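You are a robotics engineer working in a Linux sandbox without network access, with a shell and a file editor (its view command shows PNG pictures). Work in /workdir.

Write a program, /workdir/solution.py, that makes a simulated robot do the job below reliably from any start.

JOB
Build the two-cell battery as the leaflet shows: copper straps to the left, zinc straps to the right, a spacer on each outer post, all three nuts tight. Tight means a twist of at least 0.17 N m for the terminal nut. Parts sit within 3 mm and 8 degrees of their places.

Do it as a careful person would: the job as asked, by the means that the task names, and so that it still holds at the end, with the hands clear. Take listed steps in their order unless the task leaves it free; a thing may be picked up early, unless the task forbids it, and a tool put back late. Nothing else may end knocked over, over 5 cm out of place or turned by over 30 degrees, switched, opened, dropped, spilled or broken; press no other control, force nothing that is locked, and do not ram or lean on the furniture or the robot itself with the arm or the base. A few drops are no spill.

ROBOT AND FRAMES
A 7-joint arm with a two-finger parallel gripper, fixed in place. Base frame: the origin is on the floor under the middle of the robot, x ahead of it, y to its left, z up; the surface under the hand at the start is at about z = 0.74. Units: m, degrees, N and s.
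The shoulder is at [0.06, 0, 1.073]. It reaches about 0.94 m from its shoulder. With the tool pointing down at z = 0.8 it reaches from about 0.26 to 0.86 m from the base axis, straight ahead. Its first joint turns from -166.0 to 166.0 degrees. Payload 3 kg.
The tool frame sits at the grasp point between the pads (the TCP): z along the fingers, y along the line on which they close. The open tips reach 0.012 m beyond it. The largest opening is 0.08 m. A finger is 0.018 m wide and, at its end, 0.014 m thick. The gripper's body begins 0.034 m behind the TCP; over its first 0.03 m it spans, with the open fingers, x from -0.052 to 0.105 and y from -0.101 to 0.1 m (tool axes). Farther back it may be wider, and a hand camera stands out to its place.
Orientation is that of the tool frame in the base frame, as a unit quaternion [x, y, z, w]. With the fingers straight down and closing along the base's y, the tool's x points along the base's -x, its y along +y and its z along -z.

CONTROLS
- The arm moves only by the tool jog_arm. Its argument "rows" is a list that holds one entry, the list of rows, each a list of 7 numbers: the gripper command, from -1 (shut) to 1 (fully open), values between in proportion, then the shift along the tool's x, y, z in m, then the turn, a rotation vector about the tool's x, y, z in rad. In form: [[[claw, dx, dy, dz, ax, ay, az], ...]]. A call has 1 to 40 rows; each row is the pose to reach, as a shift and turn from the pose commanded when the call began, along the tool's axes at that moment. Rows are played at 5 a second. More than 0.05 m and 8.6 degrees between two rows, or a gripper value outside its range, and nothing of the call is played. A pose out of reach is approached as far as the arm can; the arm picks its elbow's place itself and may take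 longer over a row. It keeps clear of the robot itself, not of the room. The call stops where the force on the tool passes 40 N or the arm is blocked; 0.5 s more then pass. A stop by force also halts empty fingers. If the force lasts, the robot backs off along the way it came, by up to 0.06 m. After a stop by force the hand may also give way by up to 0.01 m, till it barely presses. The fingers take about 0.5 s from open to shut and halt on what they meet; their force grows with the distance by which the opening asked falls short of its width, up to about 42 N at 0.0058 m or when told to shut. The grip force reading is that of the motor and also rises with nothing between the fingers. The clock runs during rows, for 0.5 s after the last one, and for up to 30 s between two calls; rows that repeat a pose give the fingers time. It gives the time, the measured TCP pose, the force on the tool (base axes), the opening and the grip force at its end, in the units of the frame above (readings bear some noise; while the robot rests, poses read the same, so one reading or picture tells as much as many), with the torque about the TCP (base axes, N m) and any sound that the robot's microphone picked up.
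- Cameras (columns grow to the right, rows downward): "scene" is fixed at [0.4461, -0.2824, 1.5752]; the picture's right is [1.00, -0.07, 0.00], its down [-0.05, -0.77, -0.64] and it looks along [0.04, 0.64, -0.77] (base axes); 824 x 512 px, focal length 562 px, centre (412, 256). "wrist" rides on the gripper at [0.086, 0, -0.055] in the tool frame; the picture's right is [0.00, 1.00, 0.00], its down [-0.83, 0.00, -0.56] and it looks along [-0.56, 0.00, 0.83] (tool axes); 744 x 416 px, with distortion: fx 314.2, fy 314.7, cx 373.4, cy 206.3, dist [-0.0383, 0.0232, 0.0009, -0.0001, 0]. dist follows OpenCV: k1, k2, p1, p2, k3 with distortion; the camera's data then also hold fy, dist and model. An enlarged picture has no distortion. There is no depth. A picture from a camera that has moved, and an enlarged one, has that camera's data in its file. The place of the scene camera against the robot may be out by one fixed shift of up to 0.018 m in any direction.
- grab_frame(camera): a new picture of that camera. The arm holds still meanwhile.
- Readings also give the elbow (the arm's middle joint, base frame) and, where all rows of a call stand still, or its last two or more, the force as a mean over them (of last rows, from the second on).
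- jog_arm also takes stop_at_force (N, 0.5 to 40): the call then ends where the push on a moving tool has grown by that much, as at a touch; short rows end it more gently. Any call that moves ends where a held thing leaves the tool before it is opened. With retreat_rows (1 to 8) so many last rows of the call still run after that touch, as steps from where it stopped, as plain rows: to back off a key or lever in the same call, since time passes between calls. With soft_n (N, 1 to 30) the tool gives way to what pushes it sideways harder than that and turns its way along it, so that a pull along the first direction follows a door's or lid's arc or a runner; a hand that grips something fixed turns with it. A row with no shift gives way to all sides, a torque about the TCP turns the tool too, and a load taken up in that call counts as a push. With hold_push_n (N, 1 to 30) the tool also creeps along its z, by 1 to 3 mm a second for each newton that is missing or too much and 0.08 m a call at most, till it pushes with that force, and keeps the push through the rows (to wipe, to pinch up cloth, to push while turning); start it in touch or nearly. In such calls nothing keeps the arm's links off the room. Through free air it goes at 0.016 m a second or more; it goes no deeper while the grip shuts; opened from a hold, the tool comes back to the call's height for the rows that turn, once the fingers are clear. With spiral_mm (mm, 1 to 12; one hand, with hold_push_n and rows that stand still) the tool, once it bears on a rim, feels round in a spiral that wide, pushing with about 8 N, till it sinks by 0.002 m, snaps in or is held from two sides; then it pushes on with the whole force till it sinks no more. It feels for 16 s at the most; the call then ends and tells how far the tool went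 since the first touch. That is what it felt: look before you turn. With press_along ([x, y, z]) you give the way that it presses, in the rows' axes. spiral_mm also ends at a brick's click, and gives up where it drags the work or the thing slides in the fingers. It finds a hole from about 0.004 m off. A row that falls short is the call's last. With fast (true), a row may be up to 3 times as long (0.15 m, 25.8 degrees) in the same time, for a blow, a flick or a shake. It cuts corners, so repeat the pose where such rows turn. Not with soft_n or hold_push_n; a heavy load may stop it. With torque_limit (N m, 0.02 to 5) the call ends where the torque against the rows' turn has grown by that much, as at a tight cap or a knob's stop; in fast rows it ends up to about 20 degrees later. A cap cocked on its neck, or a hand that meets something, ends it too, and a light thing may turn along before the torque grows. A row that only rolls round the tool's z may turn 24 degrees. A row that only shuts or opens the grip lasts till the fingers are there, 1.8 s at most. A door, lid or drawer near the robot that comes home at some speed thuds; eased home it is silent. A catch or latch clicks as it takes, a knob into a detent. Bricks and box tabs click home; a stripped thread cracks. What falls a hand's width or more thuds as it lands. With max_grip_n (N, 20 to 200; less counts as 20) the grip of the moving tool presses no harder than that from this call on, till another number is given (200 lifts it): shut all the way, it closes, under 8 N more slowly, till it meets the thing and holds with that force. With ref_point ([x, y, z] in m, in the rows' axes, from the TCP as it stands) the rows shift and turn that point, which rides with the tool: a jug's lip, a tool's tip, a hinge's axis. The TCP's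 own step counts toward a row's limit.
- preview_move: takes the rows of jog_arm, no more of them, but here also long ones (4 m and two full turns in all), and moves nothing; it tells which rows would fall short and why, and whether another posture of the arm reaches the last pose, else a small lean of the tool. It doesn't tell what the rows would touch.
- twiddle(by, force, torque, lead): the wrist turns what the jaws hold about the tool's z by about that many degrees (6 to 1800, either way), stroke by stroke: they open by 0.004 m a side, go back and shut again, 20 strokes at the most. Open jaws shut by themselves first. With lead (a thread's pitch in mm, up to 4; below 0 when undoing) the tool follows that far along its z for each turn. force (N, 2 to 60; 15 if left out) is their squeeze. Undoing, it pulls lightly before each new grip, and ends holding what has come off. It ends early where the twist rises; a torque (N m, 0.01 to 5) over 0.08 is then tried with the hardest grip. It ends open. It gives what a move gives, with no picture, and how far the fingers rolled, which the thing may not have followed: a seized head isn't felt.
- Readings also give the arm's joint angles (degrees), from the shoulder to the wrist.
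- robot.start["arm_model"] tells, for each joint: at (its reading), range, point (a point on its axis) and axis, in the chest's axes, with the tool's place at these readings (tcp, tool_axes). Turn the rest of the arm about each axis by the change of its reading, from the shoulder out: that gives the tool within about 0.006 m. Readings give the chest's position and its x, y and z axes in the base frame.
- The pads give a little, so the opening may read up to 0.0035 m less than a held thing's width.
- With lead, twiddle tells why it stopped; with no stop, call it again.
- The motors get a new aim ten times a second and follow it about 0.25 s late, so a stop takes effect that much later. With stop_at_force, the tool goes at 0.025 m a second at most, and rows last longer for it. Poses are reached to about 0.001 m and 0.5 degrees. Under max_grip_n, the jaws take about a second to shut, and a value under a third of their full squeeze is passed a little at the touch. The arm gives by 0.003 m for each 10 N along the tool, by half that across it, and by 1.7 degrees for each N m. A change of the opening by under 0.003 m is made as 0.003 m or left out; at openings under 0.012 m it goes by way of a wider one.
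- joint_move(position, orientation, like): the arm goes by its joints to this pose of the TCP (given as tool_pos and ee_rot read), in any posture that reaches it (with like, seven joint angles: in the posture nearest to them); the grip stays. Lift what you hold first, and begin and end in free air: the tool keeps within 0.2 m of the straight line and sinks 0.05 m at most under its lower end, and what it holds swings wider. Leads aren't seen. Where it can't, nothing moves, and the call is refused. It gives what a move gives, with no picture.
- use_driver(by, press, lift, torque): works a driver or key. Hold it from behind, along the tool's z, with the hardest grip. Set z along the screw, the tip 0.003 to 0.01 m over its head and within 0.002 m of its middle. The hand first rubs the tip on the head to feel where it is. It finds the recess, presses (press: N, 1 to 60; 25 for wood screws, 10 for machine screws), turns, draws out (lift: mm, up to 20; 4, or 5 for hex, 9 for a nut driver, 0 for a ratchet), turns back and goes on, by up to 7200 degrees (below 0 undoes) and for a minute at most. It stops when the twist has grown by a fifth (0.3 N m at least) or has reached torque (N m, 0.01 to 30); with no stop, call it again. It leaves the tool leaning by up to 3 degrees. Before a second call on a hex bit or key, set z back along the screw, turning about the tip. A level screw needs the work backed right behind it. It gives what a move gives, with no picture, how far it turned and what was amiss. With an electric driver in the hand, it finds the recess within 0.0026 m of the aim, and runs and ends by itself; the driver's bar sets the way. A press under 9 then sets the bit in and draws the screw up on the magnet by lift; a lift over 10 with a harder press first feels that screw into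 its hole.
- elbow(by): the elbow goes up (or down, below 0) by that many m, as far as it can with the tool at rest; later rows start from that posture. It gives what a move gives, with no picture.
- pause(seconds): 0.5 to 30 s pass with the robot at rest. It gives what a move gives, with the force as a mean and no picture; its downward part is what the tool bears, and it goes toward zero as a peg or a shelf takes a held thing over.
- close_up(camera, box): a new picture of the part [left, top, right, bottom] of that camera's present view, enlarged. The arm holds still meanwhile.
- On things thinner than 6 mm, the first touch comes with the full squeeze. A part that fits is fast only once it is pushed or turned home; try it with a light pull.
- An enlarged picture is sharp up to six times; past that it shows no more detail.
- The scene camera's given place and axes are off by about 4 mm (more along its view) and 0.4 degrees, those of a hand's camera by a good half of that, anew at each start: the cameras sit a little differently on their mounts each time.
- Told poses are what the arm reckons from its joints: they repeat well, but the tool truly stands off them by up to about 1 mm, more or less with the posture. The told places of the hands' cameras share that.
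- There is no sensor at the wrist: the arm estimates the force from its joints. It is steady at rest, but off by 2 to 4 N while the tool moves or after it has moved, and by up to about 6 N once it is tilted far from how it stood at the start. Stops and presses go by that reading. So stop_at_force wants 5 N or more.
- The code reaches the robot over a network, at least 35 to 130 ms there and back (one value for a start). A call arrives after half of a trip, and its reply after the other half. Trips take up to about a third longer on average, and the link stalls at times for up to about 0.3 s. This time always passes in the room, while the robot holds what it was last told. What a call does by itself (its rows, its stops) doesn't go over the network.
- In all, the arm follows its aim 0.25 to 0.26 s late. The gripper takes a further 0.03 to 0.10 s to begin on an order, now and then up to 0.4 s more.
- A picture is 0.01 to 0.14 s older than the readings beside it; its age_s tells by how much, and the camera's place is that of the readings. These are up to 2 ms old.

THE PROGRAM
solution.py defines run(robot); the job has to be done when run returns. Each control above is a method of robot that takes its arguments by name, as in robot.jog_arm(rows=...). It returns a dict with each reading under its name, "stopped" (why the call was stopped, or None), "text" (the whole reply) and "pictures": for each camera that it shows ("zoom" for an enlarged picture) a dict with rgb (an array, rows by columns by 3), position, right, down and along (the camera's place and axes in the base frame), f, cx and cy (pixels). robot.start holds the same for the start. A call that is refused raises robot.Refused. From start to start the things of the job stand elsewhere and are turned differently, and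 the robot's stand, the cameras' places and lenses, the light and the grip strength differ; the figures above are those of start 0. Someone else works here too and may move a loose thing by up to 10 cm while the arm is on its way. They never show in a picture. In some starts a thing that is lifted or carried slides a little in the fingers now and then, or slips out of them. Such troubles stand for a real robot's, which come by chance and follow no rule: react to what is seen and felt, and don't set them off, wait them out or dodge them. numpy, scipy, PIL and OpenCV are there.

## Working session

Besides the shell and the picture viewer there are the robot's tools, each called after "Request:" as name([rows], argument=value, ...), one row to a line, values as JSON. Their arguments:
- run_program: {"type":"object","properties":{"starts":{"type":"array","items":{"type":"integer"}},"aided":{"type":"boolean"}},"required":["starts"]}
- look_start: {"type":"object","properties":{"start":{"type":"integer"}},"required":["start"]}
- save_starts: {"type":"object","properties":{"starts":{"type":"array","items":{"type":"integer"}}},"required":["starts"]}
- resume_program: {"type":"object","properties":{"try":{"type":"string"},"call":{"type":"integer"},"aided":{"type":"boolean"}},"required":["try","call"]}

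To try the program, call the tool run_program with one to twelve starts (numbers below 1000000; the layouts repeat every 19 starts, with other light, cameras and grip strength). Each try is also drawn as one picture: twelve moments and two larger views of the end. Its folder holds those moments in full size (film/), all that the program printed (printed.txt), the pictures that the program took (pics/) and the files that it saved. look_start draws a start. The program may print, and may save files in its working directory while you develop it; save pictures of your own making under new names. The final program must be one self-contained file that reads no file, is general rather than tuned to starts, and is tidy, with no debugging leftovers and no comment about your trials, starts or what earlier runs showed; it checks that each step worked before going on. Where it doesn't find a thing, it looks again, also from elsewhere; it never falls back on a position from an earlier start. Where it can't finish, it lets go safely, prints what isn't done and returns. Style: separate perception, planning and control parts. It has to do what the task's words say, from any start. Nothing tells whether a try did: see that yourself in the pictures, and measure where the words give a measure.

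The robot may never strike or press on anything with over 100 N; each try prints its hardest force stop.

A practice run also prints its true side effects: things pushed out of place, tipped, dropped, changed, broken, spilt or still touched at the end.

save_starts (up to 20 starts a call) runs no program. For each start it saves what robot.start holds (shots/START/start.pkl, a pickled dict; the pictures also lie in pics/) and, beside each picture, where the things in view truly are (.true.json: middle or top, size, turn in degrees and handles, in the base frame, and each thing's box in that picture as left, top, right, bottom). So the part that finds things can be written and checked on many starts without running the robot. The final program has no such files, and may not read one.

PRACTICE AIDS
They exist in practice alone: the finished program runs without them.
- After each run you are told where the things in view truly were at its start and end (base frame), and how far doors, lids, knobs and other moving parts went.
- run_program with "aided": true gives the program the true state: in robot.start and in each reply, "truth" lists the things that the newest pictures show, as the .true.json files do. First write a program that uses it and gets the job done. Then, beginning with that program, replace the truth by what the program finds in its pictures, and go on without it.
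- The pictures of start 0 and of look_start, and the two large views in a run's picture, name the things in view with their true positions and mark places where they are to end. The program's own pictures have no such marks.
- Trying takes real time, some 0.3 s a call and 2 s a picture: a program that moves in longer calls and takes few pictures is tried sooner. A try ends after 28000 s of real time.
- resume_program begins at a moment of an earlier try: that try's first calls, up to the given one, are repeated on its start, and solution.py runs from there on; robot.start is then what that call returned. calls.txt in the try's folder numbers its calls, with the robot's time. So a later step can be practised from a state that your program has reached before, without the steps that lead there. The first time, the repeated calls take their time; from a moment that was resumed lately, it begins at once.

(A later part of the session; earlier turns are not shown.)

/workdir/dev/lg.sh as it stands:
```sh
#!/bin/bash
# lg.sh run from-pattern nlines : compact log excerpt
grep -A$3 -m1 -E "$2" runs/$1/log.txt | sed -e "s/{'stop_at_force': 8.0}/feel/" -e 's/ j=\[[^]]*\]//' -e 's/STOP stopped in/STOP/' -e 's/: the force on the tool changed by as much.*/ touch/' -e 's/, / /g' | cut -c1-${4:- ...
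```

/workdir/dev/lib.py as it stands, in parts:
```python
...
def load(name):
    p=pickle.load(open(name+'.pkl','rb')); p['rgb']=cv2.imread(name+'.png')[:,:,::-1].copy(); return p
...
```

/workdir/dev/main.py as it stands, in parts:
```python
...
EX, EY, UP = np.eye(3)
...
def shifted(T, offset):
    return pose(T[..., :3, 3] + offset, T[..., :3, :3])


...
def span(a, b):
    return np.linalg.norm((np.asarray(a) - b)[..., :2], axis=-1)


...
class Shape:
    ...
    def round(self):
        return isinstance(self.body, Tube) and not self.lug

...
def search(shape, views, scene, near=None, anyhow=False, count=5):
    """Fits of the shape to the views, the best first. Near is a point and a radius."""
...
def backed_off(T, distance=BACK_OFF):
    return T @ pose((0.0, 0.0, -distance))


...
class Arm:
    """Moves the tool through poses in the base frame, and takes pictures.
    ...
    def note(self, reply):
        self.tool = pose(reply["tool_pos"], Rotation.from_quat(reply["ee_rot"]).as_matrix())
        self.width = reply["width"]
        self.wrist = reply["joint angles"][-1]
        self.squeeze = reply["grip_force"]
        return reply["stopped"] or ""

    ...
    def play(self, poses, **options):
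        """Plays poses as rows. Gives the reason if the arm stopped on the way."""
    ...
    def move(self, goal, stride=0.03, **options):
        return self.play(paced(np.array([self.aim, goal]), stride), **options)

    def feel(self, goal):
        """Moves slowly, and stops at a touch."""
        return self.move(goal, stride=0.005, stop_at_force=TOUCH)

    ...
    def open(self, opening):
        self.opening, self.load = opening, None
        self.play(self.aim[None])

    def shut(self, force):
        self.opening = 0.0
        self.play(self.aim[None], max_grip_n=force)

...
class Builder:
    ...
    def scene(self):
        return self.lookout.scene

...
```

```bash
cd /workdir; dev/lg.sh 017_start40 "^== left jar" 45 200; echo; grep -n -i "heard\|sound\|thud\|crack\|shatter" runs/017_start40/log.txt | cut -c1-300 | head
```

```text
== left jar direct cost 1.9 depth 0.0180 off 0.0000 tilt 0/0 roll 44/-50 r 0.31 at [0.277 0.224 0.74 ]  [real 111 cpu 31 s 355 MB]
#21 jog n=16  t=65 p=[0.277 0.2238 0.8477] F=[-0.5 2.1 1.6] M=0.14 g=0 w=0.0800  
#22 look v010 f=649
  locate jar q0.76 s1.00 moved [0.0 -0.9 -0.2] rot [ 0.  0. -0.] lean 0.1 TRUTH d=[0.8 -0.1 0.2] tilt 0
  NOT SEATED left jar [-215.1 92.1 -11.4] lean 0.1 yaw 0.0
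#23 jog n=3  t=66 p=[0.2766 0.2226 0.8473] F=[-0.9 1.9 1.6] M=0.06 g=0 w=0.0690  
#24 jog n=15 feel t=70 p=[0.2772 0.2225 0.7923] F=[-2.0 -0.8 0.7] M=-0.03 g=0 w=0.0690  
#25 jog n=1 {'max_grip_n': 22.0} t=71 p=[0.2772 0.2224 0.7924] F=[1.2 -0.8 2.2] M=0.01 g=21 w=0.0585  
#26 jog n=28  t=73 p=[0.2767 0.2233 0.8853] F=[-0.6 1.8 -0.1] M=-0.08 g=0 w=0.0347 STOP row 7: the held thing left the tool; the commanded pose is now the measured one {'stopped in row 7': 'the held t
!! left jar: the part slipped out of the fingers
#27 jog n=1  t=74 p=[0.2768 0.2233 0.8856] F=[-0.9 0.2 0.1] M=-0.10 g=0 w=0.0449  
#28 jog n=10 feel t=77 p=[0.2767 0.2233 0.9153] F=[0.2 -0.2 1.1] M=0.02 g=0 w=0.0449  
#29 jog n=14  t=80 p=[0.2631 0.2193 0.9792] F=[-2.4 0.3 1.9] M=0.01 g=0 w=0.0800  
#30 look v011 f=311
#31 jog n=16  t=84 p=[0.2805 0.2095 0.9794] F=[0.8 0.6 1.4] M=-0.02 g=0 w=0.0800  
#32 look v012 f=311
  locate rod block q0.83 s0.03 moved [-0.2 0.0 -0.0] rot [-0.1  0.   0.1] lean 0.0 
  locate parts board q0.83 s1.31 moved [-0.1 -0.6 -0.7] rot [-0.2  0.  -0.2] lean 0.1 TRUTH d=[0.7 0.3 -0.4] tilt 0
  locate copper sleeve q0.79 s1.61 moved [0.1 -0.7 -0.6] rot [-0.3 -0.  -1.5] lean 0.1 TRUTH d=[0.2 -0.1 0.4] tilt 0 dyaw 0.1
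  locate copper sleeve q0.83 s0.05 moved [0.1 -0.0 -0.0] rot [-0.3 -0.1  0. ] lean 0.0 TRUTH d=[0.5 0.7 1.3] tilt 0 dyaw 1.4
  locate porous pot q0.00 s0.00 moved [0.0 0.0 0.0] rot [ 0.   0.2 -0. ] lean 0.0 TRUTH d=[-0.0 0.5 0.8] tilt 0
  locate porous pot q0.86 s1.36 moved [-0.1 -0.2 -0.7] rot [ 0.1  0.  -0. ] lean 0.2 TRUTH d=[0.6 0.1 0.2] tilt 0
  locate zinc rod q0.00 s0.00 moved [0.0 0.0 0.0] rot [-0.   0.1  0. ] lean 0.0 TRUTH d=[0.3 0.6 1.0] tilt 0 dyaw 0.6
  locate zinc rod q0.00 s0.00 moved [0.0 0.0 0.0] rot [-0.  0.  0.] lean 0.0 TRUTH d=[-0.0 0.4 0.7] tilt 0 dyaw 0.4
  locate nut q0.83 s1.83 moved [0.8 -0.7 -2.4] rot [ -0.5 -10.4   0. ] lean 10.5 TRUTH d=[1.4 0.3 -1.1] tilt 0
  locate nut q0.86 s1.64 moved [-0.5 -0.5 -0.2] rot [0. 0. 0.] lean 0.0 TRUTH d=[-0.3 -0.0 1.0] tilt 0
  locate nut q0.81 s1.70 moved [-0.5 -0.3 -0.4] rot [-0.  0.  0.] lean 0.0 TRUTH d=[-0.4 -0.0 0.9] tilt 0
  locate spacer q0.80 s1.16 moved [-1.0 -0.5 0.2] rot [-0. -0.  0.] lean 0.0 TRUTH d=[-0.4 0.0 1.2] tilt 0
  locate spacer q0.80 s0.22 moved [-1.1 -0.6 -0.0] rot [-0.  0.  0.] lean 0.0 TRUTH d=[-0.0 0.8 0.8] tilt 0
  locate jar q0.68 s1.23 moved [-0.1 -1.0 0.4] rot [-0.  0. -0.] lean 0.0 TRUTH d=[0.4 -0.8 0.7] tilt 0
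  search jar  
  search jar anyhow q0.58 s1.9 [0.462 0.311 0.806] l121 TRUTH d=[259.7 81.3 45.9] tilt 132 | q0.54 s1.9 [0.479 0.311 0.792] l117 TRUTH d=[275.2 80.4 33.7] tilt 132
== left jar STAGE cost 7.4 depth 0.0210 off 0.0020 tilt 31/0 roll 8/40 r 0.47 at [0.462 0.311 0.806]  [real 171 cpu 47 s 730 MB]
#33 jog n=21  t=105 p=[0.4119 0.2601 0.8294] F=[-1.3 1.9 1.5] M=-0.21 g=0 w=0.0800  
#34 look v013 f=611
  locate jar q0.29 s0.98 moved [4.8 1.4 -0.4] rot [-8.9  4.  -0.1] lean 124.5 TRUTH d=[263.5 82.7 46.5] tilt 132
!! left jar: the jar is not where it should be
#35 jog n=1  t=106 p=[0.4118 0.2601 0.8293] F=[-1.6 2.0 1.5] M=-0.22 g=0 w=0.0800  
#36 jog n=10 feel t=109 p=[0.4003 0.2492 0.8553] F=[-2.1 1.6 -0.9] M=-0.28 g=0 w=0.0800  
#37 jog n=19  t=115 p=[0.3969 0.2591 0.9798] F=[-1.3 1.6 1.3] M=0.08 g=0 w=0.0800  
#38 look v014 f=311
#39 jog n=16  t=119 p=[0.4145 0.2454 0.9792] F=[0.9 0.1 2.3] M=-0.02 g=0 w=0.0800  
#40 look v015 f=311
  locate rod block q0.77 s1.04 moved [-0.1 -0.4 -0.2] rot [-0.   0.1 -0.1] lean 0.1 TRUTH d=[0.5 0.1 0.3] tilt 0
  locate parts board q0.82 s1.62 moved [-0.1 -0.2 -0.3] rot [ 0.1 -0.   0.1] lean 0.0 TRUTH d=[0.5 0.1 -0.7] tilt 0
  locate copper sleeve q0.80 s1.00 moved [-0.1 0.2 -1.1] rot [-0.   0.   0.2] lean 0.2 TRUTH d=[0.0 0.0 -0.8] tilt 0 dyaw 0.3

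114:#59 jog n=8  t=180 p=[0.4789, 0.31, 0.9798] F=[-0.6, 1.2, 2.3] M=0.00 g=0 w=0.0796 j=[-36, 38, 78, 115, -26, 75, 51]  {'heard': 'crash'}
```

View /workdir/runs/017_start40/film.png

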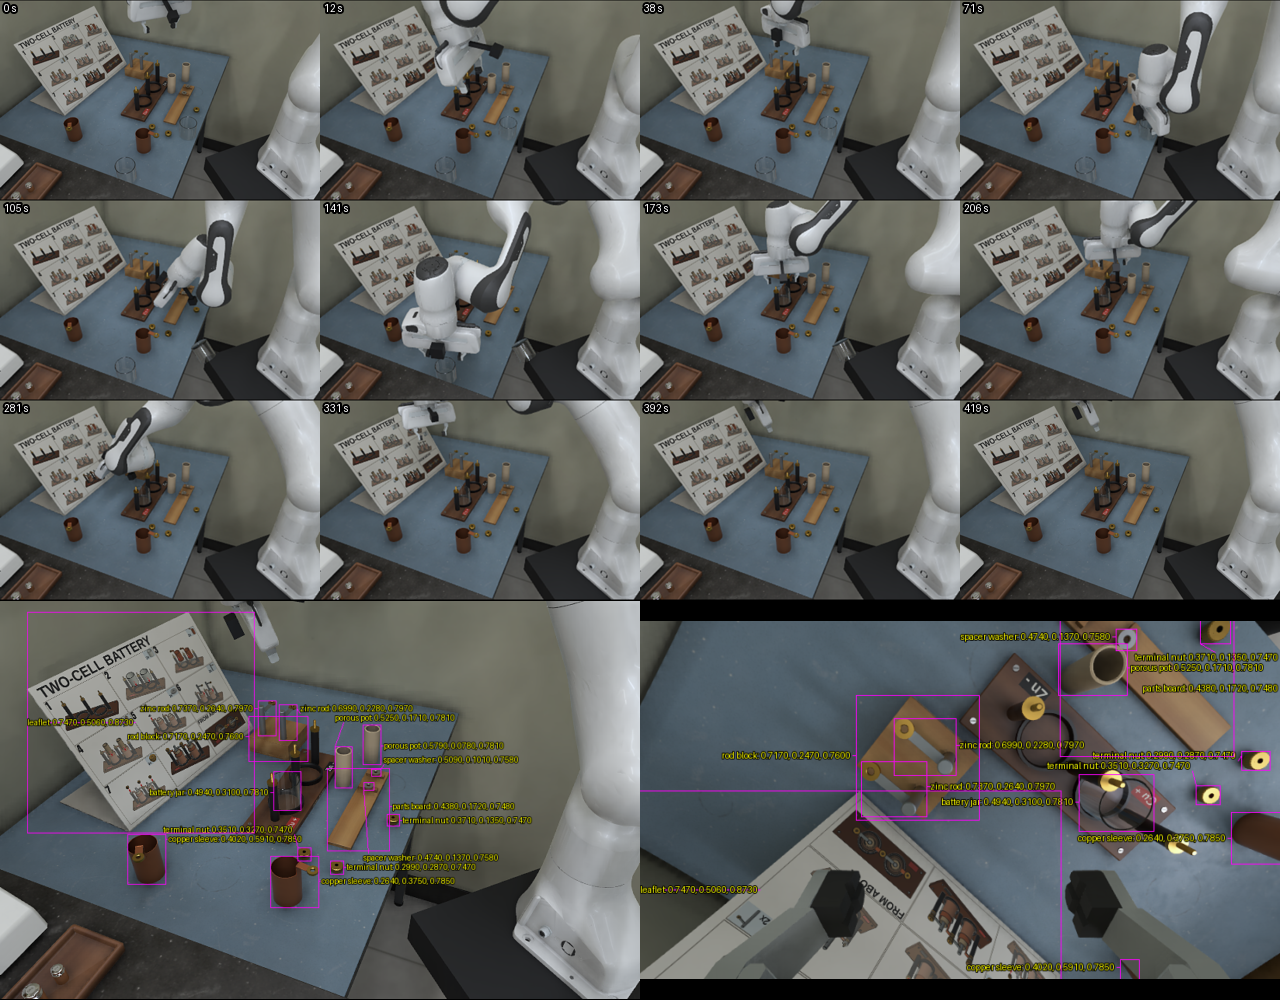

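```bash
cd /workdir; cat > dev/slips.py <<'E'
import sys,re,glob,pickle,numpy as np
for d in sorted(glob.glob('/workdir/runs/01[0-9]_*')+glob.glob('/workdir/runs/0[2-9]*_*')):
    if len(sys.argv)>1 and not any(a in d for a in sys.argv[1:]): continue
    try: L=open(d+'/log.txt').read().split('\n')
    except: continue
    plan=None; shut=None
    for i,l in enumerate(L):
        if l.startswith('== '): plan=l
        if 'max_grip_n' in l: shut=l
        if 'left the tool' in l and l.startswith('#'):
            P=lambda s:np.array(eval(re.search(r'p=(\[.*?\])',s).group(1)))
            name=re.match(r'== \w+ (.*?) (direct|STAGE)',plan).group(1)
            at=np.array([float(x) for x in re.search(r'at \[(.*?)\]',plan).group(1).split()])
            TN={'jar':'battery jar','spacer':'spacer washer','nut':'terminal nut'}.get(name,name)
            pre=next(re.search(r'look (v\d+)',x).group(1) for x in L[i::-1] if ' look ' in x)
            vs=[re.search(r'look (v\d+)',x).group(1) for x in L[i:] if ' look ' in x][:2]
            tr=lambda v:[t for t in pickle.load(open(f'{d}/{v}.pkl','rb'))['truth'] or [] if t['name']==TN]
            t0=min(tr(pre),key=lambda t:np.linalg.norm(at-t['centre']),default=None)
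            c=[t for v in vs for t in tr(v)]
            t=min(c,key=lambda t:np.linalg.norm(at-t['centre']),default=None)
            print(d[-11:],'%-13s'%name,re.search(r'depth.*?roll',plan).group(0)[:-4],re.search(r' g=\d+',shut).group(0),'rise %.0f side %.0f'%(1000*(P(l)-P(shut))[2],1000*np.linalg.norm((P(l)-P(shut))[:2])),re.search(r'row \d+',l).group(0),re.search(r'w=[\d.]+',l).group(0),'->',t and t0 and ('moved %.0f tilt %s'%(1000*np.linalg.norm((np.array(t['centre'])-t0['centre'])[:2]),t['tilt'])), 'heard' in l and re.search(r"'heard': '(.*?)'",l).group(1) or '')
E
python dev/slips.py
```

```text
Traceback (most recent call last):
  File "/workdir/dev/slips.py", line 21, in <module>
    print(d[-11:],'%-13s'%name,re.search(r'depth.*?roll',plan).group(0)[:-4],re.search(r' g=\d+',shut).group(0),'rise %.0f side %.0f'%(1000*(P(l)-P(shut))[2],1000*np.linalg.norm((P(l)-P(shut))[:2])),re.search(r'row \d+',l).group(0),re.search(r'w=[\d.]+',l).group(0),'->',t and t0 and ('moved %.0f tilt %s'%(1000*np.linalg.norm((np.array(t['centre'])-t0['centre'])[:2]),t['tilt'])), 'heard' in l and re.search(r"'heard': '(.*?)'",l).group(1) or '')
                                                                             ^^^^^^^^^^^^^^^^^^^^^^^^^^^^^^^
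AttributeError: 'NoneType' object has no attribute 'group'
```

```bash
cd /workdir; dev/lg.sh 017_start49 "^== left jar" 60 190
```

```text
== left jar direct cost 2.4 depth 0.0180 off 0.0060 tilt 0/0 roll 41/55 r 0.52 at [0.288 0.474 0.74 ]  [real 110 cpu 31 s 418 MB]
#21 jog n=15  t=65 p=[0.2902 0.4687 0.8477] F=[-1.3 0.2 0.3] M=0.11 g=0 w=0.0800  
#22 look v010 f=659
  locate jar q0.76 s1.00 moved [0.6 -0.5 0.5] rot [-0.  0. -0.] lean 0.1 TRUTH d=[0.8 -1.7 0.2] tilt 0
  NOT SEATED left jar [-128.6 111.8 -11.2] lean 0.2 yaw 0.0
#23 jog n=3  t=66 p=[0.2898 0.4674 0.8469] F=[-1.3 0.4 -0.4] M=0.15 g=0 w=0.0690  
#24 jog n=14 feel t=70 p=[0.2905 0.4673 0.792] F=[-1.0 0.5 0.4] M=0.17 g=0 w=0.0690  
#25 jog n=1 {'max_grip_n': 22.0} t=71 p=[0.2905 0.4674 0.792] F=[-1.1 0.3 0.5] M=0.17 g=20 w=0.0584  
#26 jog n=19  t=75 p=[0.4599 0.4798 0.9318] F=[-1.0 -1.6 -0.5] M=-0.02 g=19 w=0.0584  
#27 look v011 f=478
  locate_held jar q0.78 s0.78 moved [0.4 0.4 -0.5] rot [ 0.2  0.1 -3. ] lean 0.3 TRUTH d=[0.7 -1.0 -0.7] tilt 0
#28 jog n=5  t=77 p=[0.4602 0.4798 0.9323] F=[-1.6 -1.2 -0.1] M=-0.02 g=20 w=0.0584  
#29 jog n=26 feel t=83 p=[0.4609 0.4796 0.8254] F=[-1.3 -0.9 2.7] M=0.06 g=20 w=0.0584 STOP row 26 touch
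#30 jog n=14  t=86 p=[0.4599 0.4798 0.9319] F=[-0.3 0.5 -2.0] M=-0.07 g=20 w=0.0584  
#31 look v012 f=479
  locate_held jar q0.77 s0.78 moved [-0.2 0.3 0.4] rot [0.  0.1 0.1] lean 0.2 TRUTH d=[0.3 -0.8 -0.2] tilt 0
#32 jog n=2  t=88 p=[0.4595 0.4789 0.9314] F=[0.0 0.3 -1.8] M=0.01 g=20 w=0.0584  
#33 jog n=2  t=88 p=[0.4593 0.479 0.932] F=[0.0 0.0 -1.9] M=0.00 g=19 w=0.0584  
#34 jog n=26 feel t=94 p=[0.4611 0.4786 0.8245] F=[-0.9 0.8 0.8] M=0.15 g=19 w=0.0584 STOP row 26 touch
#35 jog n=14  t=97 p=[0.4604 0.4786 0.9322] F=[-1.3 -0.9 -2.1] M=-0.16 g=20 w=0.0584  
#36 look v013 f=481
  locate_held jar q0.78 s0.78 moved [-0.0 0.1 0.2] rot [ 0.1 -0.  -0.1] lean 0.5 TRUTH d=[1.0 -0.9 0.2] tilt 1
#37 jog n=2  t=99 p=[0.4605 0.4786 0.9317] F=[-1.3 -0.9 -1.8] M=-0.05 g=20 w=0.0584  
#38 jog n=2  t=100 p=[0.4604 0.4795 0.9318] F=[-0.8 -1.2 -1.3] M=0.02 g=20 w=0.0584  
#39 jog n=26 feel t=105 p=[0.4603 0.4793 0.8247] F=[-0.8 0.0 0.7] M=0.14 g=20 w=0.0584 STOP row 25 touch
#40 jog n=14  t=108 p=[0.4594 0.479 0.932] F=[-0.9 -0.1 -1.3] M=0.00 g=20 w=0.0584  
!! left jar: the part does not go down
#41 jog n=40 feel t=114 p=[0.4607 0.4789 0.8246] F=[-1.3 -1.3 1.4] M=0.12 g=20 w=0.0584 STOP row 26 touch
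#42 jog n=1  t=115 p=[0.4604 0.479 0.8245] F=[-2.3 -0.2 0.5] M=0.09 g=0 w=0.0686  
#43 jog n=10 feel t=118 p=[0.46 0.4798 0.854] F=[-0.6 -0.4 0.6] M=-0.16 g=0 w=0.0684  
#44 jog n=21  t=123 p=[0.4453 0.4742 0.9794] F=[-0.9 1.4 -0.1] M=0.04 g=0 w=0.0800  
#45 look v014 f=311
#46 jog n=16  t=127 p=[0.4636 0.4659 0.9798] F=[-2.9 1.6 -2.1] M=0.14 g=0 w=0.0800  
#47 look v015 f=311
  locate rod block q0.72 s0.83 moved [-0.5 0.2 -0.1] rot [ 0.  -0.1  0. ] lean 0.0 TRUTH d=[-0.1 -0.3 0.4] tilt 0
  locate parts board q0.73 s1.56 moved [0.4 -0.9 -0.5] rot [0.  0.1 0. ] lean 0.1 TRUTH d=[0.3 -1.3 -0.5] tilt 0
  locate copper sleeve q0.18 s1.65 moved [-4.5 -3.3 -0.4] rot [ 0.  -0.   0.1] lean 0.0 TRUTH d=[10.7 -8.6 18.5] tilt 76 dyaw -44.7
  locate copper sleeve q0.79 s1.55 moved [-0.4 -0.1 -1.1] rot [0.1 0.1 0. ] lean 0.1 TRUTH d=[0.2 -0.8 -1.6] tilt 0 dyaw 0.1
  locate porous pot q0.86 s1.00 moved [1.2 -0.8 -1.1] rot [-0.   0.1  0. ] lean 0.1 TRUTH d=[1.9 -0.9 -0.4] tilt 0
  locate porous pot q0.85 s1.56 moved [-0.2 -0.4 0.5] rot [-0.2  0.1  0. ] lean 0.1 TRUTH d=[0.6 -0.4 0.7] tilt 0
  locate zinc rod q0.00 s0.00 moved [0.0 0.0 0.0] rot [-0.1 -0.  -0. ] lean 0.0 TRUTH d=[-0.2 -0.7 0.7] tilt 0 dyaw -0.4
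  locate zinc rod q0.69 s0.52 moved [0.3 0.1 -0.5] rot [-0.  -0.  -0.6] lean 0.0 TRUTH d=[0.1 -0.6 0.1] tilt 0 dyaw -1.1
  locate nut q0.78 s1.13 moved [0.3 0.5 1.6] rot [-0.  0.  0.] lean 0.0 TRUTH d=[0.6 -1.0 1.2] tilt 0
  locate nut q0.78 s1.75 moved [-0.3 0.1 1.1] rot [0. 0. 0.] lean 0.0 TRUTH d=[0.2 -0.5 1.0] tilt 0
  locate nut q0.83 s0.87 moved [-0.6 0.2 -0.4] rot [ 0.  0. -0.] lean 0.0 TRUTH d=[-0.9 -1.4 0.4] tilt 0
  locate spacer q0.77 s1.92 moved [-0.1 0.3 1.6] rot [-0. -0. -0.] lean 0.0 TRUTH d=[0.7 -0.8 1.8] tilt 0
  locate spacer q0.77 s0.99 moved [0.5 -0.6 -0.1] rot [-0. -0.  0.] lean 0.0 TRUTH d=[1.7 -1.0 0.0] tilt 0
  locate jar q0.00 s0.00 moved [0.0 0.0 0.0] rot [-0. -0.  0.] lean 0.0 TRUTH d=[0.5 -1.9 2.1] tilt 0
  search copper sleeve  q0.77 s1.4 [0.34  0.601 0.739] l0 TRUTH d=[0.2 -1.2 -1.1] tilt 0 dyaw -0.0
  search jar  q0.58 s1.5 [0.52  0.42  0.729] l5 TRUTH d=[65.2 -59.3 -32.8] tilt 26 | q0.54 s1.9 [0.466 0.473 0.755] l10 TRUTH d=[5.5 -7.8 -7.7] tilt 26 | q0.48 s1.7 [0.459 0.484 0.727] l7 TR
  search copper sleeve anyhow q0.77 s1.4 [0.34  0.601 0.739] l0 TRUTH d=[0.1 -1.2 -1.1] tilt 0 dyaw -0.0
#48 jog n=13  t=135 p=[0.5765 0.1838 1.0272] F=[-1.6 0.5 -1.0] M=0.19 g=0 w=0.0800  
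#49 look v016 f=311
#50 jog n=11  t=138 p=[0.402 0.3583 1.0267] F=[-0.1 0.3 -0.3] M=0.14 g=0 w=0.0800  
#51 look v017 f=311
#52 jog n=11  t=141 p=[0.23 0.5328 1.0263] F=[0.1 -0.3 -0.6] M=0.05 g=0 w=0.0800  
#53 look v018 f=311
#54 jog n=9  t=143 p=[0.3689 0.67 1.0203] F=[-1.5 -0.5 0.0] M=0.07 g=0 w=0.0800  
#55 look v019 f=311
#56 jog n=11  t=146 p=[0.5414 0.4955 1.0213] F=[-0.5 1.1 0.0] M=0.04 g=0 w=0.0800  
#57 look v020 f=311
```

```bash
cd /workdir; sed -i "s/re.search(r' g=\\\\d+',shut).group(0),/(re.search(r' g=\\\\d+',shut) or [''])[0],/" dev/slips.py; sed -i "s/re.search(r'depth.\*?roll',plan).group(0)\[:-4\]/(re.search(r'depth.*?roll',plan) or [''])[0][:-4]/" dev/slips.py; python dev/slips.py; cat dev/show.py; python dev/show.py 017_start49 10 11 14 15
```

```text
011_start23 spacer        depth 0.0035 off 0.0000 tilt 0/0   rise 100 side 3 row 12 w=0.0000 -> moved 2 tilt 180 
013_start47 copper sleeve depth 0.0130 off 0.0000 tilt 0/0   rise 129 side 1 row 9 w=0.0335 -> moved 1 tilt 0 
013_start47 zinc rod      depth 0.0180 off 0.0000 tilt 0/0   rise 50 side 1 row 4 w=0.0000 -> moved 0 tilt 0 
/014_start8 spacer        depth 0.0055 off 0.0000 tilt 0/0   g=21 rise 84 side 1 row 7 w=0.0000 -> moved 1 tilt 0 
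017_start40 jar           depth 0.0180 off 0.0000 tilt 0/0   g=21 rise 93 side 1 row 7 w=0.0347 -> moved 92 tilt 132 
017_start42 jar           depth 0.0180 off 0.0000 tilt 0/0   g=24 rise 82 side 0 row 6 w=0.0000 -> moved 11 tilt 0 
017_start42 copper sleeve depth 0.0116 off 0.0003 tilt 10/10   g=23 rise 140 side 99 row 16 w=0.0000 -> moved 160 tilt 90 thud
# show.py run view... : pictures with the fits drawn in
import sys; sys.path.insert(0,'/workdir/dev')
from tools import *
d='/workdir/runs/'+sys.argv[1]; ims=[]
for n in sys.argv[2:]:
    plain=n.endswith('p'); n='v%03d'%int(n.rstrip('p')); v=rv(d,n)
    ims.append(overlay(v,[] if plain else [(f['shape'],f['pose'],f['others']) for f in fits_of(d,n)]))
sheet(ims)
```

View /tmp/m.png

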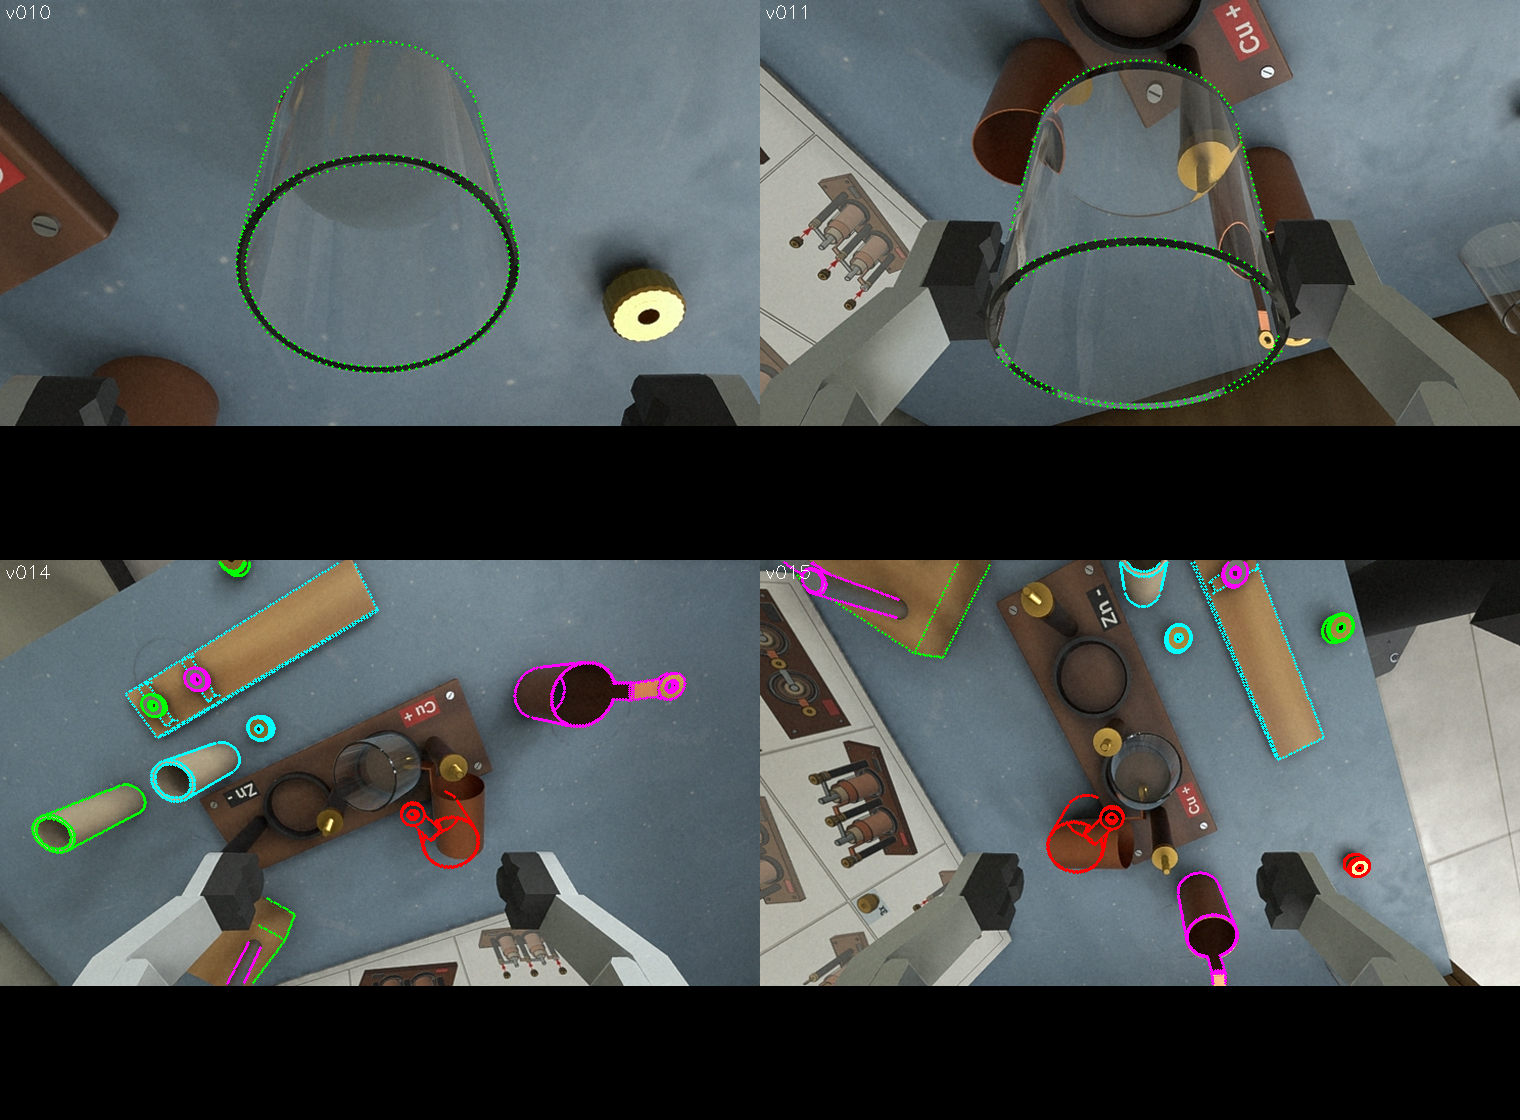

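```bash
cd /workdir; dev/lg.sh 017_start42 "^== right copper" 16 190; grep -A200 "^== right copper" runs/017_start42/log.txt | grep -E "search|!!|==" | cut -c1-250 | head -12; grep -A30 "^== right copper" runs/017_start42/log.txt | grep look
```

```text
== right copper sleeve direct cost 1.8 depth 0.0116 off 0.0003 tilt 10/10 roll 4/-68 r 0.80 at [0.45  0.703 0.74 ]  [real 314 cpu 38 s 340 MB]
#83 jog n=24  t=200 p=[0.4462 0.6943 0.8638] F=[0.3 -0.5 0.7] M=-0.20 g=0 w=0.0794  
#84 look v023 f=657
  locate copper sleeve q0.80 s0.82 moved [-0.5 -0.2 1.0] rot [0.1 0.1 0.8] lean 0.1 TRUTH d=[-0.2 1.4 0.6] tilt 0 dyaw 0.4
  NOT SEATED right copper sleeve [307.7 -95.9 -15.9] lean 0.3 yaw 95.6
#85 jog n=3  t=202 p=[0.4459 0.6936 0.8653] F=[0.1 -0.9 -0.5] M=-0.15 g=0 w=0.0595  
#86 jog n=15 feel t=205 p=[0.4495 0.7021 0.8109] F=[-0.6 -1.5 0.4] M=-0.09 g=0 w=0.0595  
#87 jog n=1 {'max_grip_n': 22.0} t=207 p=[0.4495 0.7021 0.8111] F=[-0.7 -1.3 0.3] M=-0.09 g=23 w=0.0483  
#88 jog n=27  t=210 p=[0.4959 0.6151 0.9513] F=[0.2 0.0 -0.5] M=-0.10 g=17 w=0.0000 STOP row 16: the held thing left the tool; the commanded pose is now the measured one {'heard': 'thud' 'st
!! right copper sleeve: the part slipped out of the fingers
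#89 jog n=1  t=211 p=[0.496 0.6151 0.9517] F=[0.0 0.1 0.0] M=-0.13 g=0 w=0.0101  
#90 jog n=10 feel t=214 p=[0.4934 0.613 0.9813] F=[0.6 -1.3 -0.5] M=-0.08 g=0 w=0.0101  
#91 jog n=7  t=216 p=[0.4576 0.5978 0.9757] F=[0.6 -0.5 -0.3] M=0.08 g=0 w=0.0801  
#92 look v024 f=311
#93 jog n=16  t=220 p=[0.502 0.6016 0.9792] F=[-0.3 -1.3 1.8] M=0.00 g=0 w=0.0801  
#94 look v025 f=311
  locate rod block q0.79 s0.49 moved [0.9 -0.1 -0.1] rot [-0.   0.  -0.3] lean 0.0 TRUTH d=[-0.3 0.5 -0.4] tilt 0
== right copper sleeve direct cost 1.8 depth 0.0116 off 0.0003 tilt 10/10 roll 4/-68 r 0.80 at [0.45  0.703 0.74 ]  [real 314 cpu 38 s 340 MB]
!! right copper sleeve: the part slipped out of the fingers
  search copper sleeve  
  search copper sleeve anyhow q0.81 s1.1 [0.345 0.61  0.767] l89 TRUTH d=[0.3 11.2 8.0] tilt 90 dyaw 0.1 | q0.83 s0.9 [0.345 0.61  0.767] l89 TRUTH d=[16.6 24.7 17.7] tilt 90 dyaw 179.7
!! right copper sleeve: there is none that the hand can get at
!! right copper sleeve: there is none that the hand can get at
!! right copper sleeve: there is none that the hand can get at
== right copper sleeve STAGE cost 18.2 depth 0.0462 off 0.0102 tilt 40/48 roll -104/-29 r 0.67 at [0.345 0.61  0.768]  [real 414 cpu 63 s 340 MB]
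!! right copper sleeve: there is no clear way
!! right copper sleeve: there is none that the hand can get at
!! right copper sleeve: there is none that the hand can get at
!! right copper sleeve: there is none that the hand can get at
#84 look v023 f=657
#92 look v024 f=311
#94 look v025 f=311
#116 look v032 f=311
#118 look v033 f=311
#122 look v034 f=311
#124 look v035 f=311
```

View /workdir/runs/017_start42/film.png

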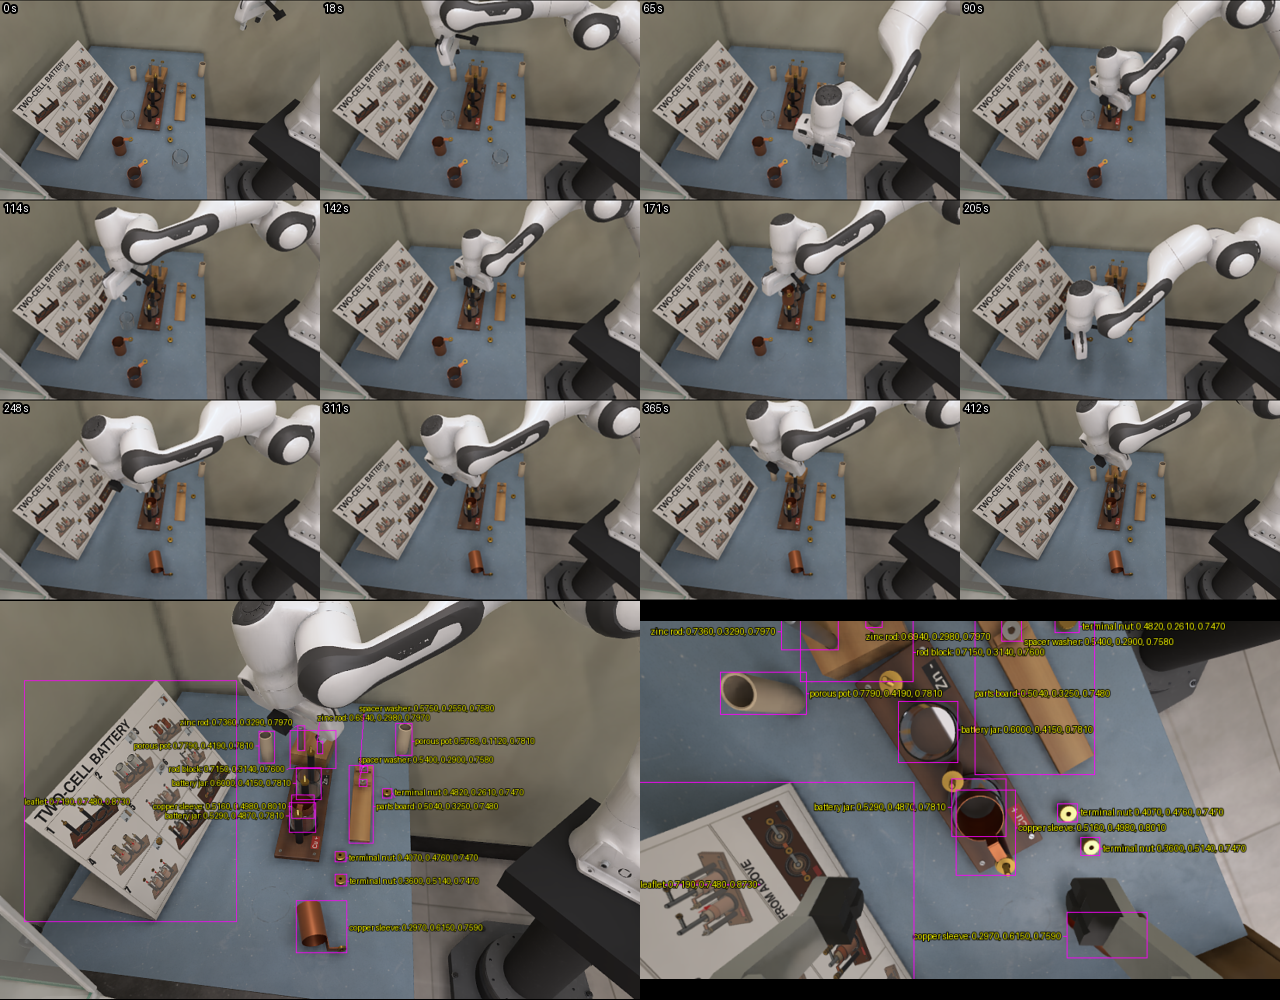

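```bash
cd /workdir; sed -n 22,28p runs/017_start40/calls.txt | cut -c1-200; cat > dev/fall.py <<'E'
import sys; sys.path.insert(0,'/workdir/dev')
import numpy as np, main as M
from main import pose,turn,UP,EX,EY
class R:
    def __init__(s,r): s.r=r; s.start=dict(r.start); s.start['pictures']={'wrist':dict(f=314.,cx=373.,cy=206.,rgb=np.zeros((416,744,3)))}
    def __getattr__(s,n):
        def f(**k):
            r=getattr(s.r,n)(**k)
            if 'tool_pos' in r: s.last=r
            return r
        return f
def trial(robot,name,across,grip,deeper=0.,lift=.14):
    r=R(robot); a=M.Arm(r); a.opening=across+.01
    def where():
        t=[t for t in robot.close_up(camera='scene',box=[0,0,824,512])['truth'] if t['name']==name]
        t=min(t,key=lambda t:M.span(t['centre'],a.tool[:3,3])); return t['centre'],t['tilt']
    if deeper: a.feel(M.backed_off(a.aim,-deeper))
    print('before',where())
    if grip>1: a.shut(grip)
    else: a.opening=across-grip; a.play(np.array([a.aim]*3),max_grip_n=200.)
    print('grip',a.squeeze,a.width); z=a.tool[2,3]
    s=a.move(M.shifted(a.aim,lift*UP),stride=.02)
    print(s,'rise',round(a.tool[2,3]-z,3),a.width,r.last.get('heard'),where())
    robot.pause(seconds=2.); print(where())
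E
cat > solution.py <<'E'
import sys; sys.path.insert(0,'/workdir/dev')
import fall
def run(robot): fall.trial(robot,'battery jar',.0585,22.)
E
```

```text
22 65.1 s close_up
23 66.4 s jog_arm
24 70.0 s jog_arm
25 71.2 s jog_arm
26 73.1 s jog_arm
27 74.0 s jog_arm
28 76.6 s jog_arm
```

Request:
resume_program(try="017_start40", call=24, aided=true)

```text
start 40: the program ran to its end; ended at 76 s after 6 calls; force stops 0; side effects: none; picture: runs/018_start40/film.png
truly, at the start (base frame, m): battery jar middle [0.191, 0.472, 0.769], turned 12.0 degrees; copper sleeve middle [0.402, 0.591, 0.785], turned -10.0 degrees; porous pot middle [0.525, 0.171, 0.781], turned 120.0 degrees; zinc rod middle [0.699, 0.228, 0.797], turned -47.0 degrees; spacer washer middle [0.474, 0.137, 0.758], turned -45.0 degrees; battery jar middle [0.276, 0.223, 0.769], turned -133.0 degrees; copper sleeve middle [0.264, 0.375, 0.785], turned 36.0 degrees; porous pot middle [0.579, 0.078, 0.781], turned -73.0 degrees; zinc rod middle [0.737, 0.264, 0.797], turned -47.0 degrees; spacer washer middle [0.509, 0.101, 0.758], turned -45.0 degrees; terminal nut middle [0.351, 0.327, 0.747], turned -33.0 degrees; terminal nut middle [0.299, 0.287, 0.747], turned -140.0 degrees; terminal nut middle [0.371, 0.135, 0.747], turned -72.0 degrees; parts board middle [0.438, 0.172, 0.748], turned -45.0 degrees; rod block middle [0.717, 0.247, 0.76], turned -47.0 degrees
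truly, at the end (base frame, m): battery jar middle [0.191, 0.472, 0.769], turned 12.0 degrees; copper sleeve middle [0.402, 0.591, 0.785], turned -10.0 degrees; porous pot middle [0.525, 0.171, 0.781], turned 120.0 degrees; zinc rod middle [0.699, 0.228, 0.797], turned -47.0 degrees; battery jar middle [0.28, 0.223, 0.769], turned -147.0 degrees; copper sleeve middle [0.264, 0.375, 0.785], turned 36.0 degrees; zinc rod middle [0.737, 0.264, 0.797], turned -47.0 degrees; terminal nut middle [0.351, 0.327, 0.747], turned -33.0 degrees; terminal nut middle [0.299, 0.287, 0.747], turned -140.0 degrees; terminal nut middle [0.371, 0.135, 0.747], turned -72.0 degrees; parts board middle [0.438, 0.172, 0.748], turned -45.0 degrees
before ([0.276, 0.223, 0.769], 0)
grip 21.2 0.0585
stopped in row 7: the held thing left the tool; the commanded pose is now the measured one rise 0.09 0.041 None ([0.28, 0.224, 0.769], 1)
([0.28, 0.223, 0.769], 0)
```

```bash
cd /workdir; ls runs/018_start40/ runs/018_start40/film; python - <<'E'
import pickle,numpy as np
for v in ('v011','v012','v013','v014','v015','v016'):
    p=pickle.load(open(f'/workdir/runs/017_start40/{v}.pkl','rb'))
    print(v,[(t['centre'],t['tilt'],t['yaw']) for t in p['truth'] if t['name']=='battery jar'])
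sc=pickle.load(open('/workdir/runs/017_start40/scene.pkl','rb'))
print(np.linalg.inv(sc['table'])@[.276,.223,.74,1],sc['size'])
E
python dev/show.py 017_start40 10 11p
```

```text
runs/018_start40/:
calls.txt
film
film.png
pics
printed.txt
solution.py

runs/018_start40/film:
00_0s.png
01_6s.png
02_12s.png
03_12s.png
04_18s.png
05_30s.png
06_38s.png
07_65s.png
08_70s.png
09_70s.png
10_76s.png
11_76s.png
v011 [([0.191, 0.472, 0.769], 0, 12.0), ([0.184, 0.213, 0.745], 132, -38.0)]
v012 [([0.191, 0.472, 0.769], 0, 12.0), ([0.185, 0.212, 0.745], 132, -37.0)]
v013 [([0.191, 0.472, 0.769], 0, 12.0), ([0.186, 0.212, 0.744], 132, -37.0)]
v014 [([0.191, 0.472, 0.769], 0, 12.0), ([0.187, 0.21, 0.744], 132, -36.0)]
v015 [([0.191, 0.472, 0.769], 0, 12.0), ([0.187, 0.21, 0.744], 132, -37.0)]
v016 [([0.191, 0.472, 0.769], 0, 12.0), ([0.188, 0.209, 0.744], 132, -37.0)]
[0.03714823 0.13930012 0.74       1.        ] [0.72271336 0.91716779]
```

View /tmp/m.png

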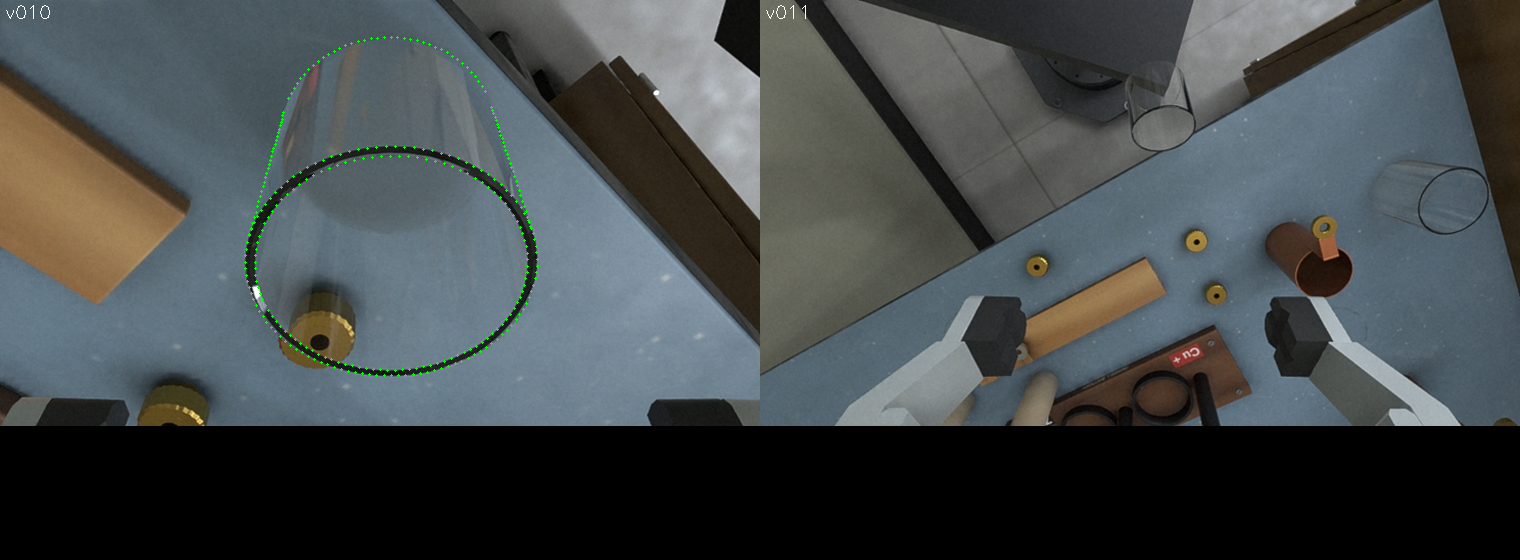

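```bash
cd /workdir; cat > solution.py <<'E'
import sys; sys.path.insert(0,'/workdir/dev')
import fall
def run(robot): fall.trial(robot,'battery jar',.0585,.002)
E
```

```text
(no output)
```

Request:
resume_program(try="017_start40", call=24, aided=true)

```text
start 40: the program ran to its end; ended at 77 s after 6 calls; force stops 0; side effects: cell jar is still touched; picture: runs/019_start40/film.png
truly, at the start (base frame, m): battery jar middle [0.191, 0.472, 0.769], turned 12.0 degrees; copper sleeve middle [0.402, 0.591, 0.785], turned -10.0 degrees; porous pot middle [0.525, 0.171, 0.781], turned 120.0 degrees; zinc rod middle [0.699, 0.228, 0.797], turned -47.0 degrees; spacer washer middle [0.474, 0.137, 0.758], turned -45.0 degrees; battery jar middle [0.276, 0.223, 0.769], turned -133.0 degrees; copper sleeve middle [0.264, 0.375, 0.785], turned 36.0 degrees; porous pot middle [0.579, 0.078, 0.781], turned -73.0 degrees; zinc rod middle [0.737, 0.264, 0.797], turned -47.0 degrees; spacer washer middle [0.509, 0.101, 0.758], turned -45.0 degrees; terminal nut middle [0.351, 0.327, 0.747], turned -33.0 degrees; terminal nut middle [0.299, 0.287, 0.747], turned -140.0 degrees; terminal nut middle [0.371, 0.135, 0.747], turned -72.0 degrees; parts board middle [0.438, 0.172, 0.748], turned -45.0 degrees; rod block middle [0.717, 0.247, 0.76], turned -47.0 degrees
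truly, at the end (base frame, m): battery jar middle [0.191, 0.472, 0.769], turned 12.0 degrees; copper sleeve middle [0.402, 0.591, 0.785], turned -10.0 degrees; porous pot middle [0.525, 0.171, 0.781], turned 120.0 degrees; zinc rod middle [0.699, 0.228, 0.797], turned -47.0 degrees; spacer washer middle [0.474, 0.137, 0.758], turned -45.0 degrees; battery jar middle [0.278, 0.224, 0.909], turned -133.0 degrees; copper sleeve middle [0.264, 0.375, 0.785], turned 36.0 degrees; zinc rod middle [0.737, 0.264, 0.797], turned -47.0 degrees; terminal nut middle [0.351, 0.327, 0.747], turned -33.0 degrees; terminal nut middle [0.299, 0.287, 0.747], turned -140.0 degrees; terminal nut middle [0.371, 0.135, 0.747], turned -72.0 degrees; parts board middle [0.438, 0.172, 0.748], turned -45.0 degrees
before ([0.276, 0.223, 0.769], 0)
grip 18.2 0.0585
None rise 0.14 0.0585 None ([0.277, 0.224, 0.909], 0)
([0.278, 0.224, 0.909], 0)
```

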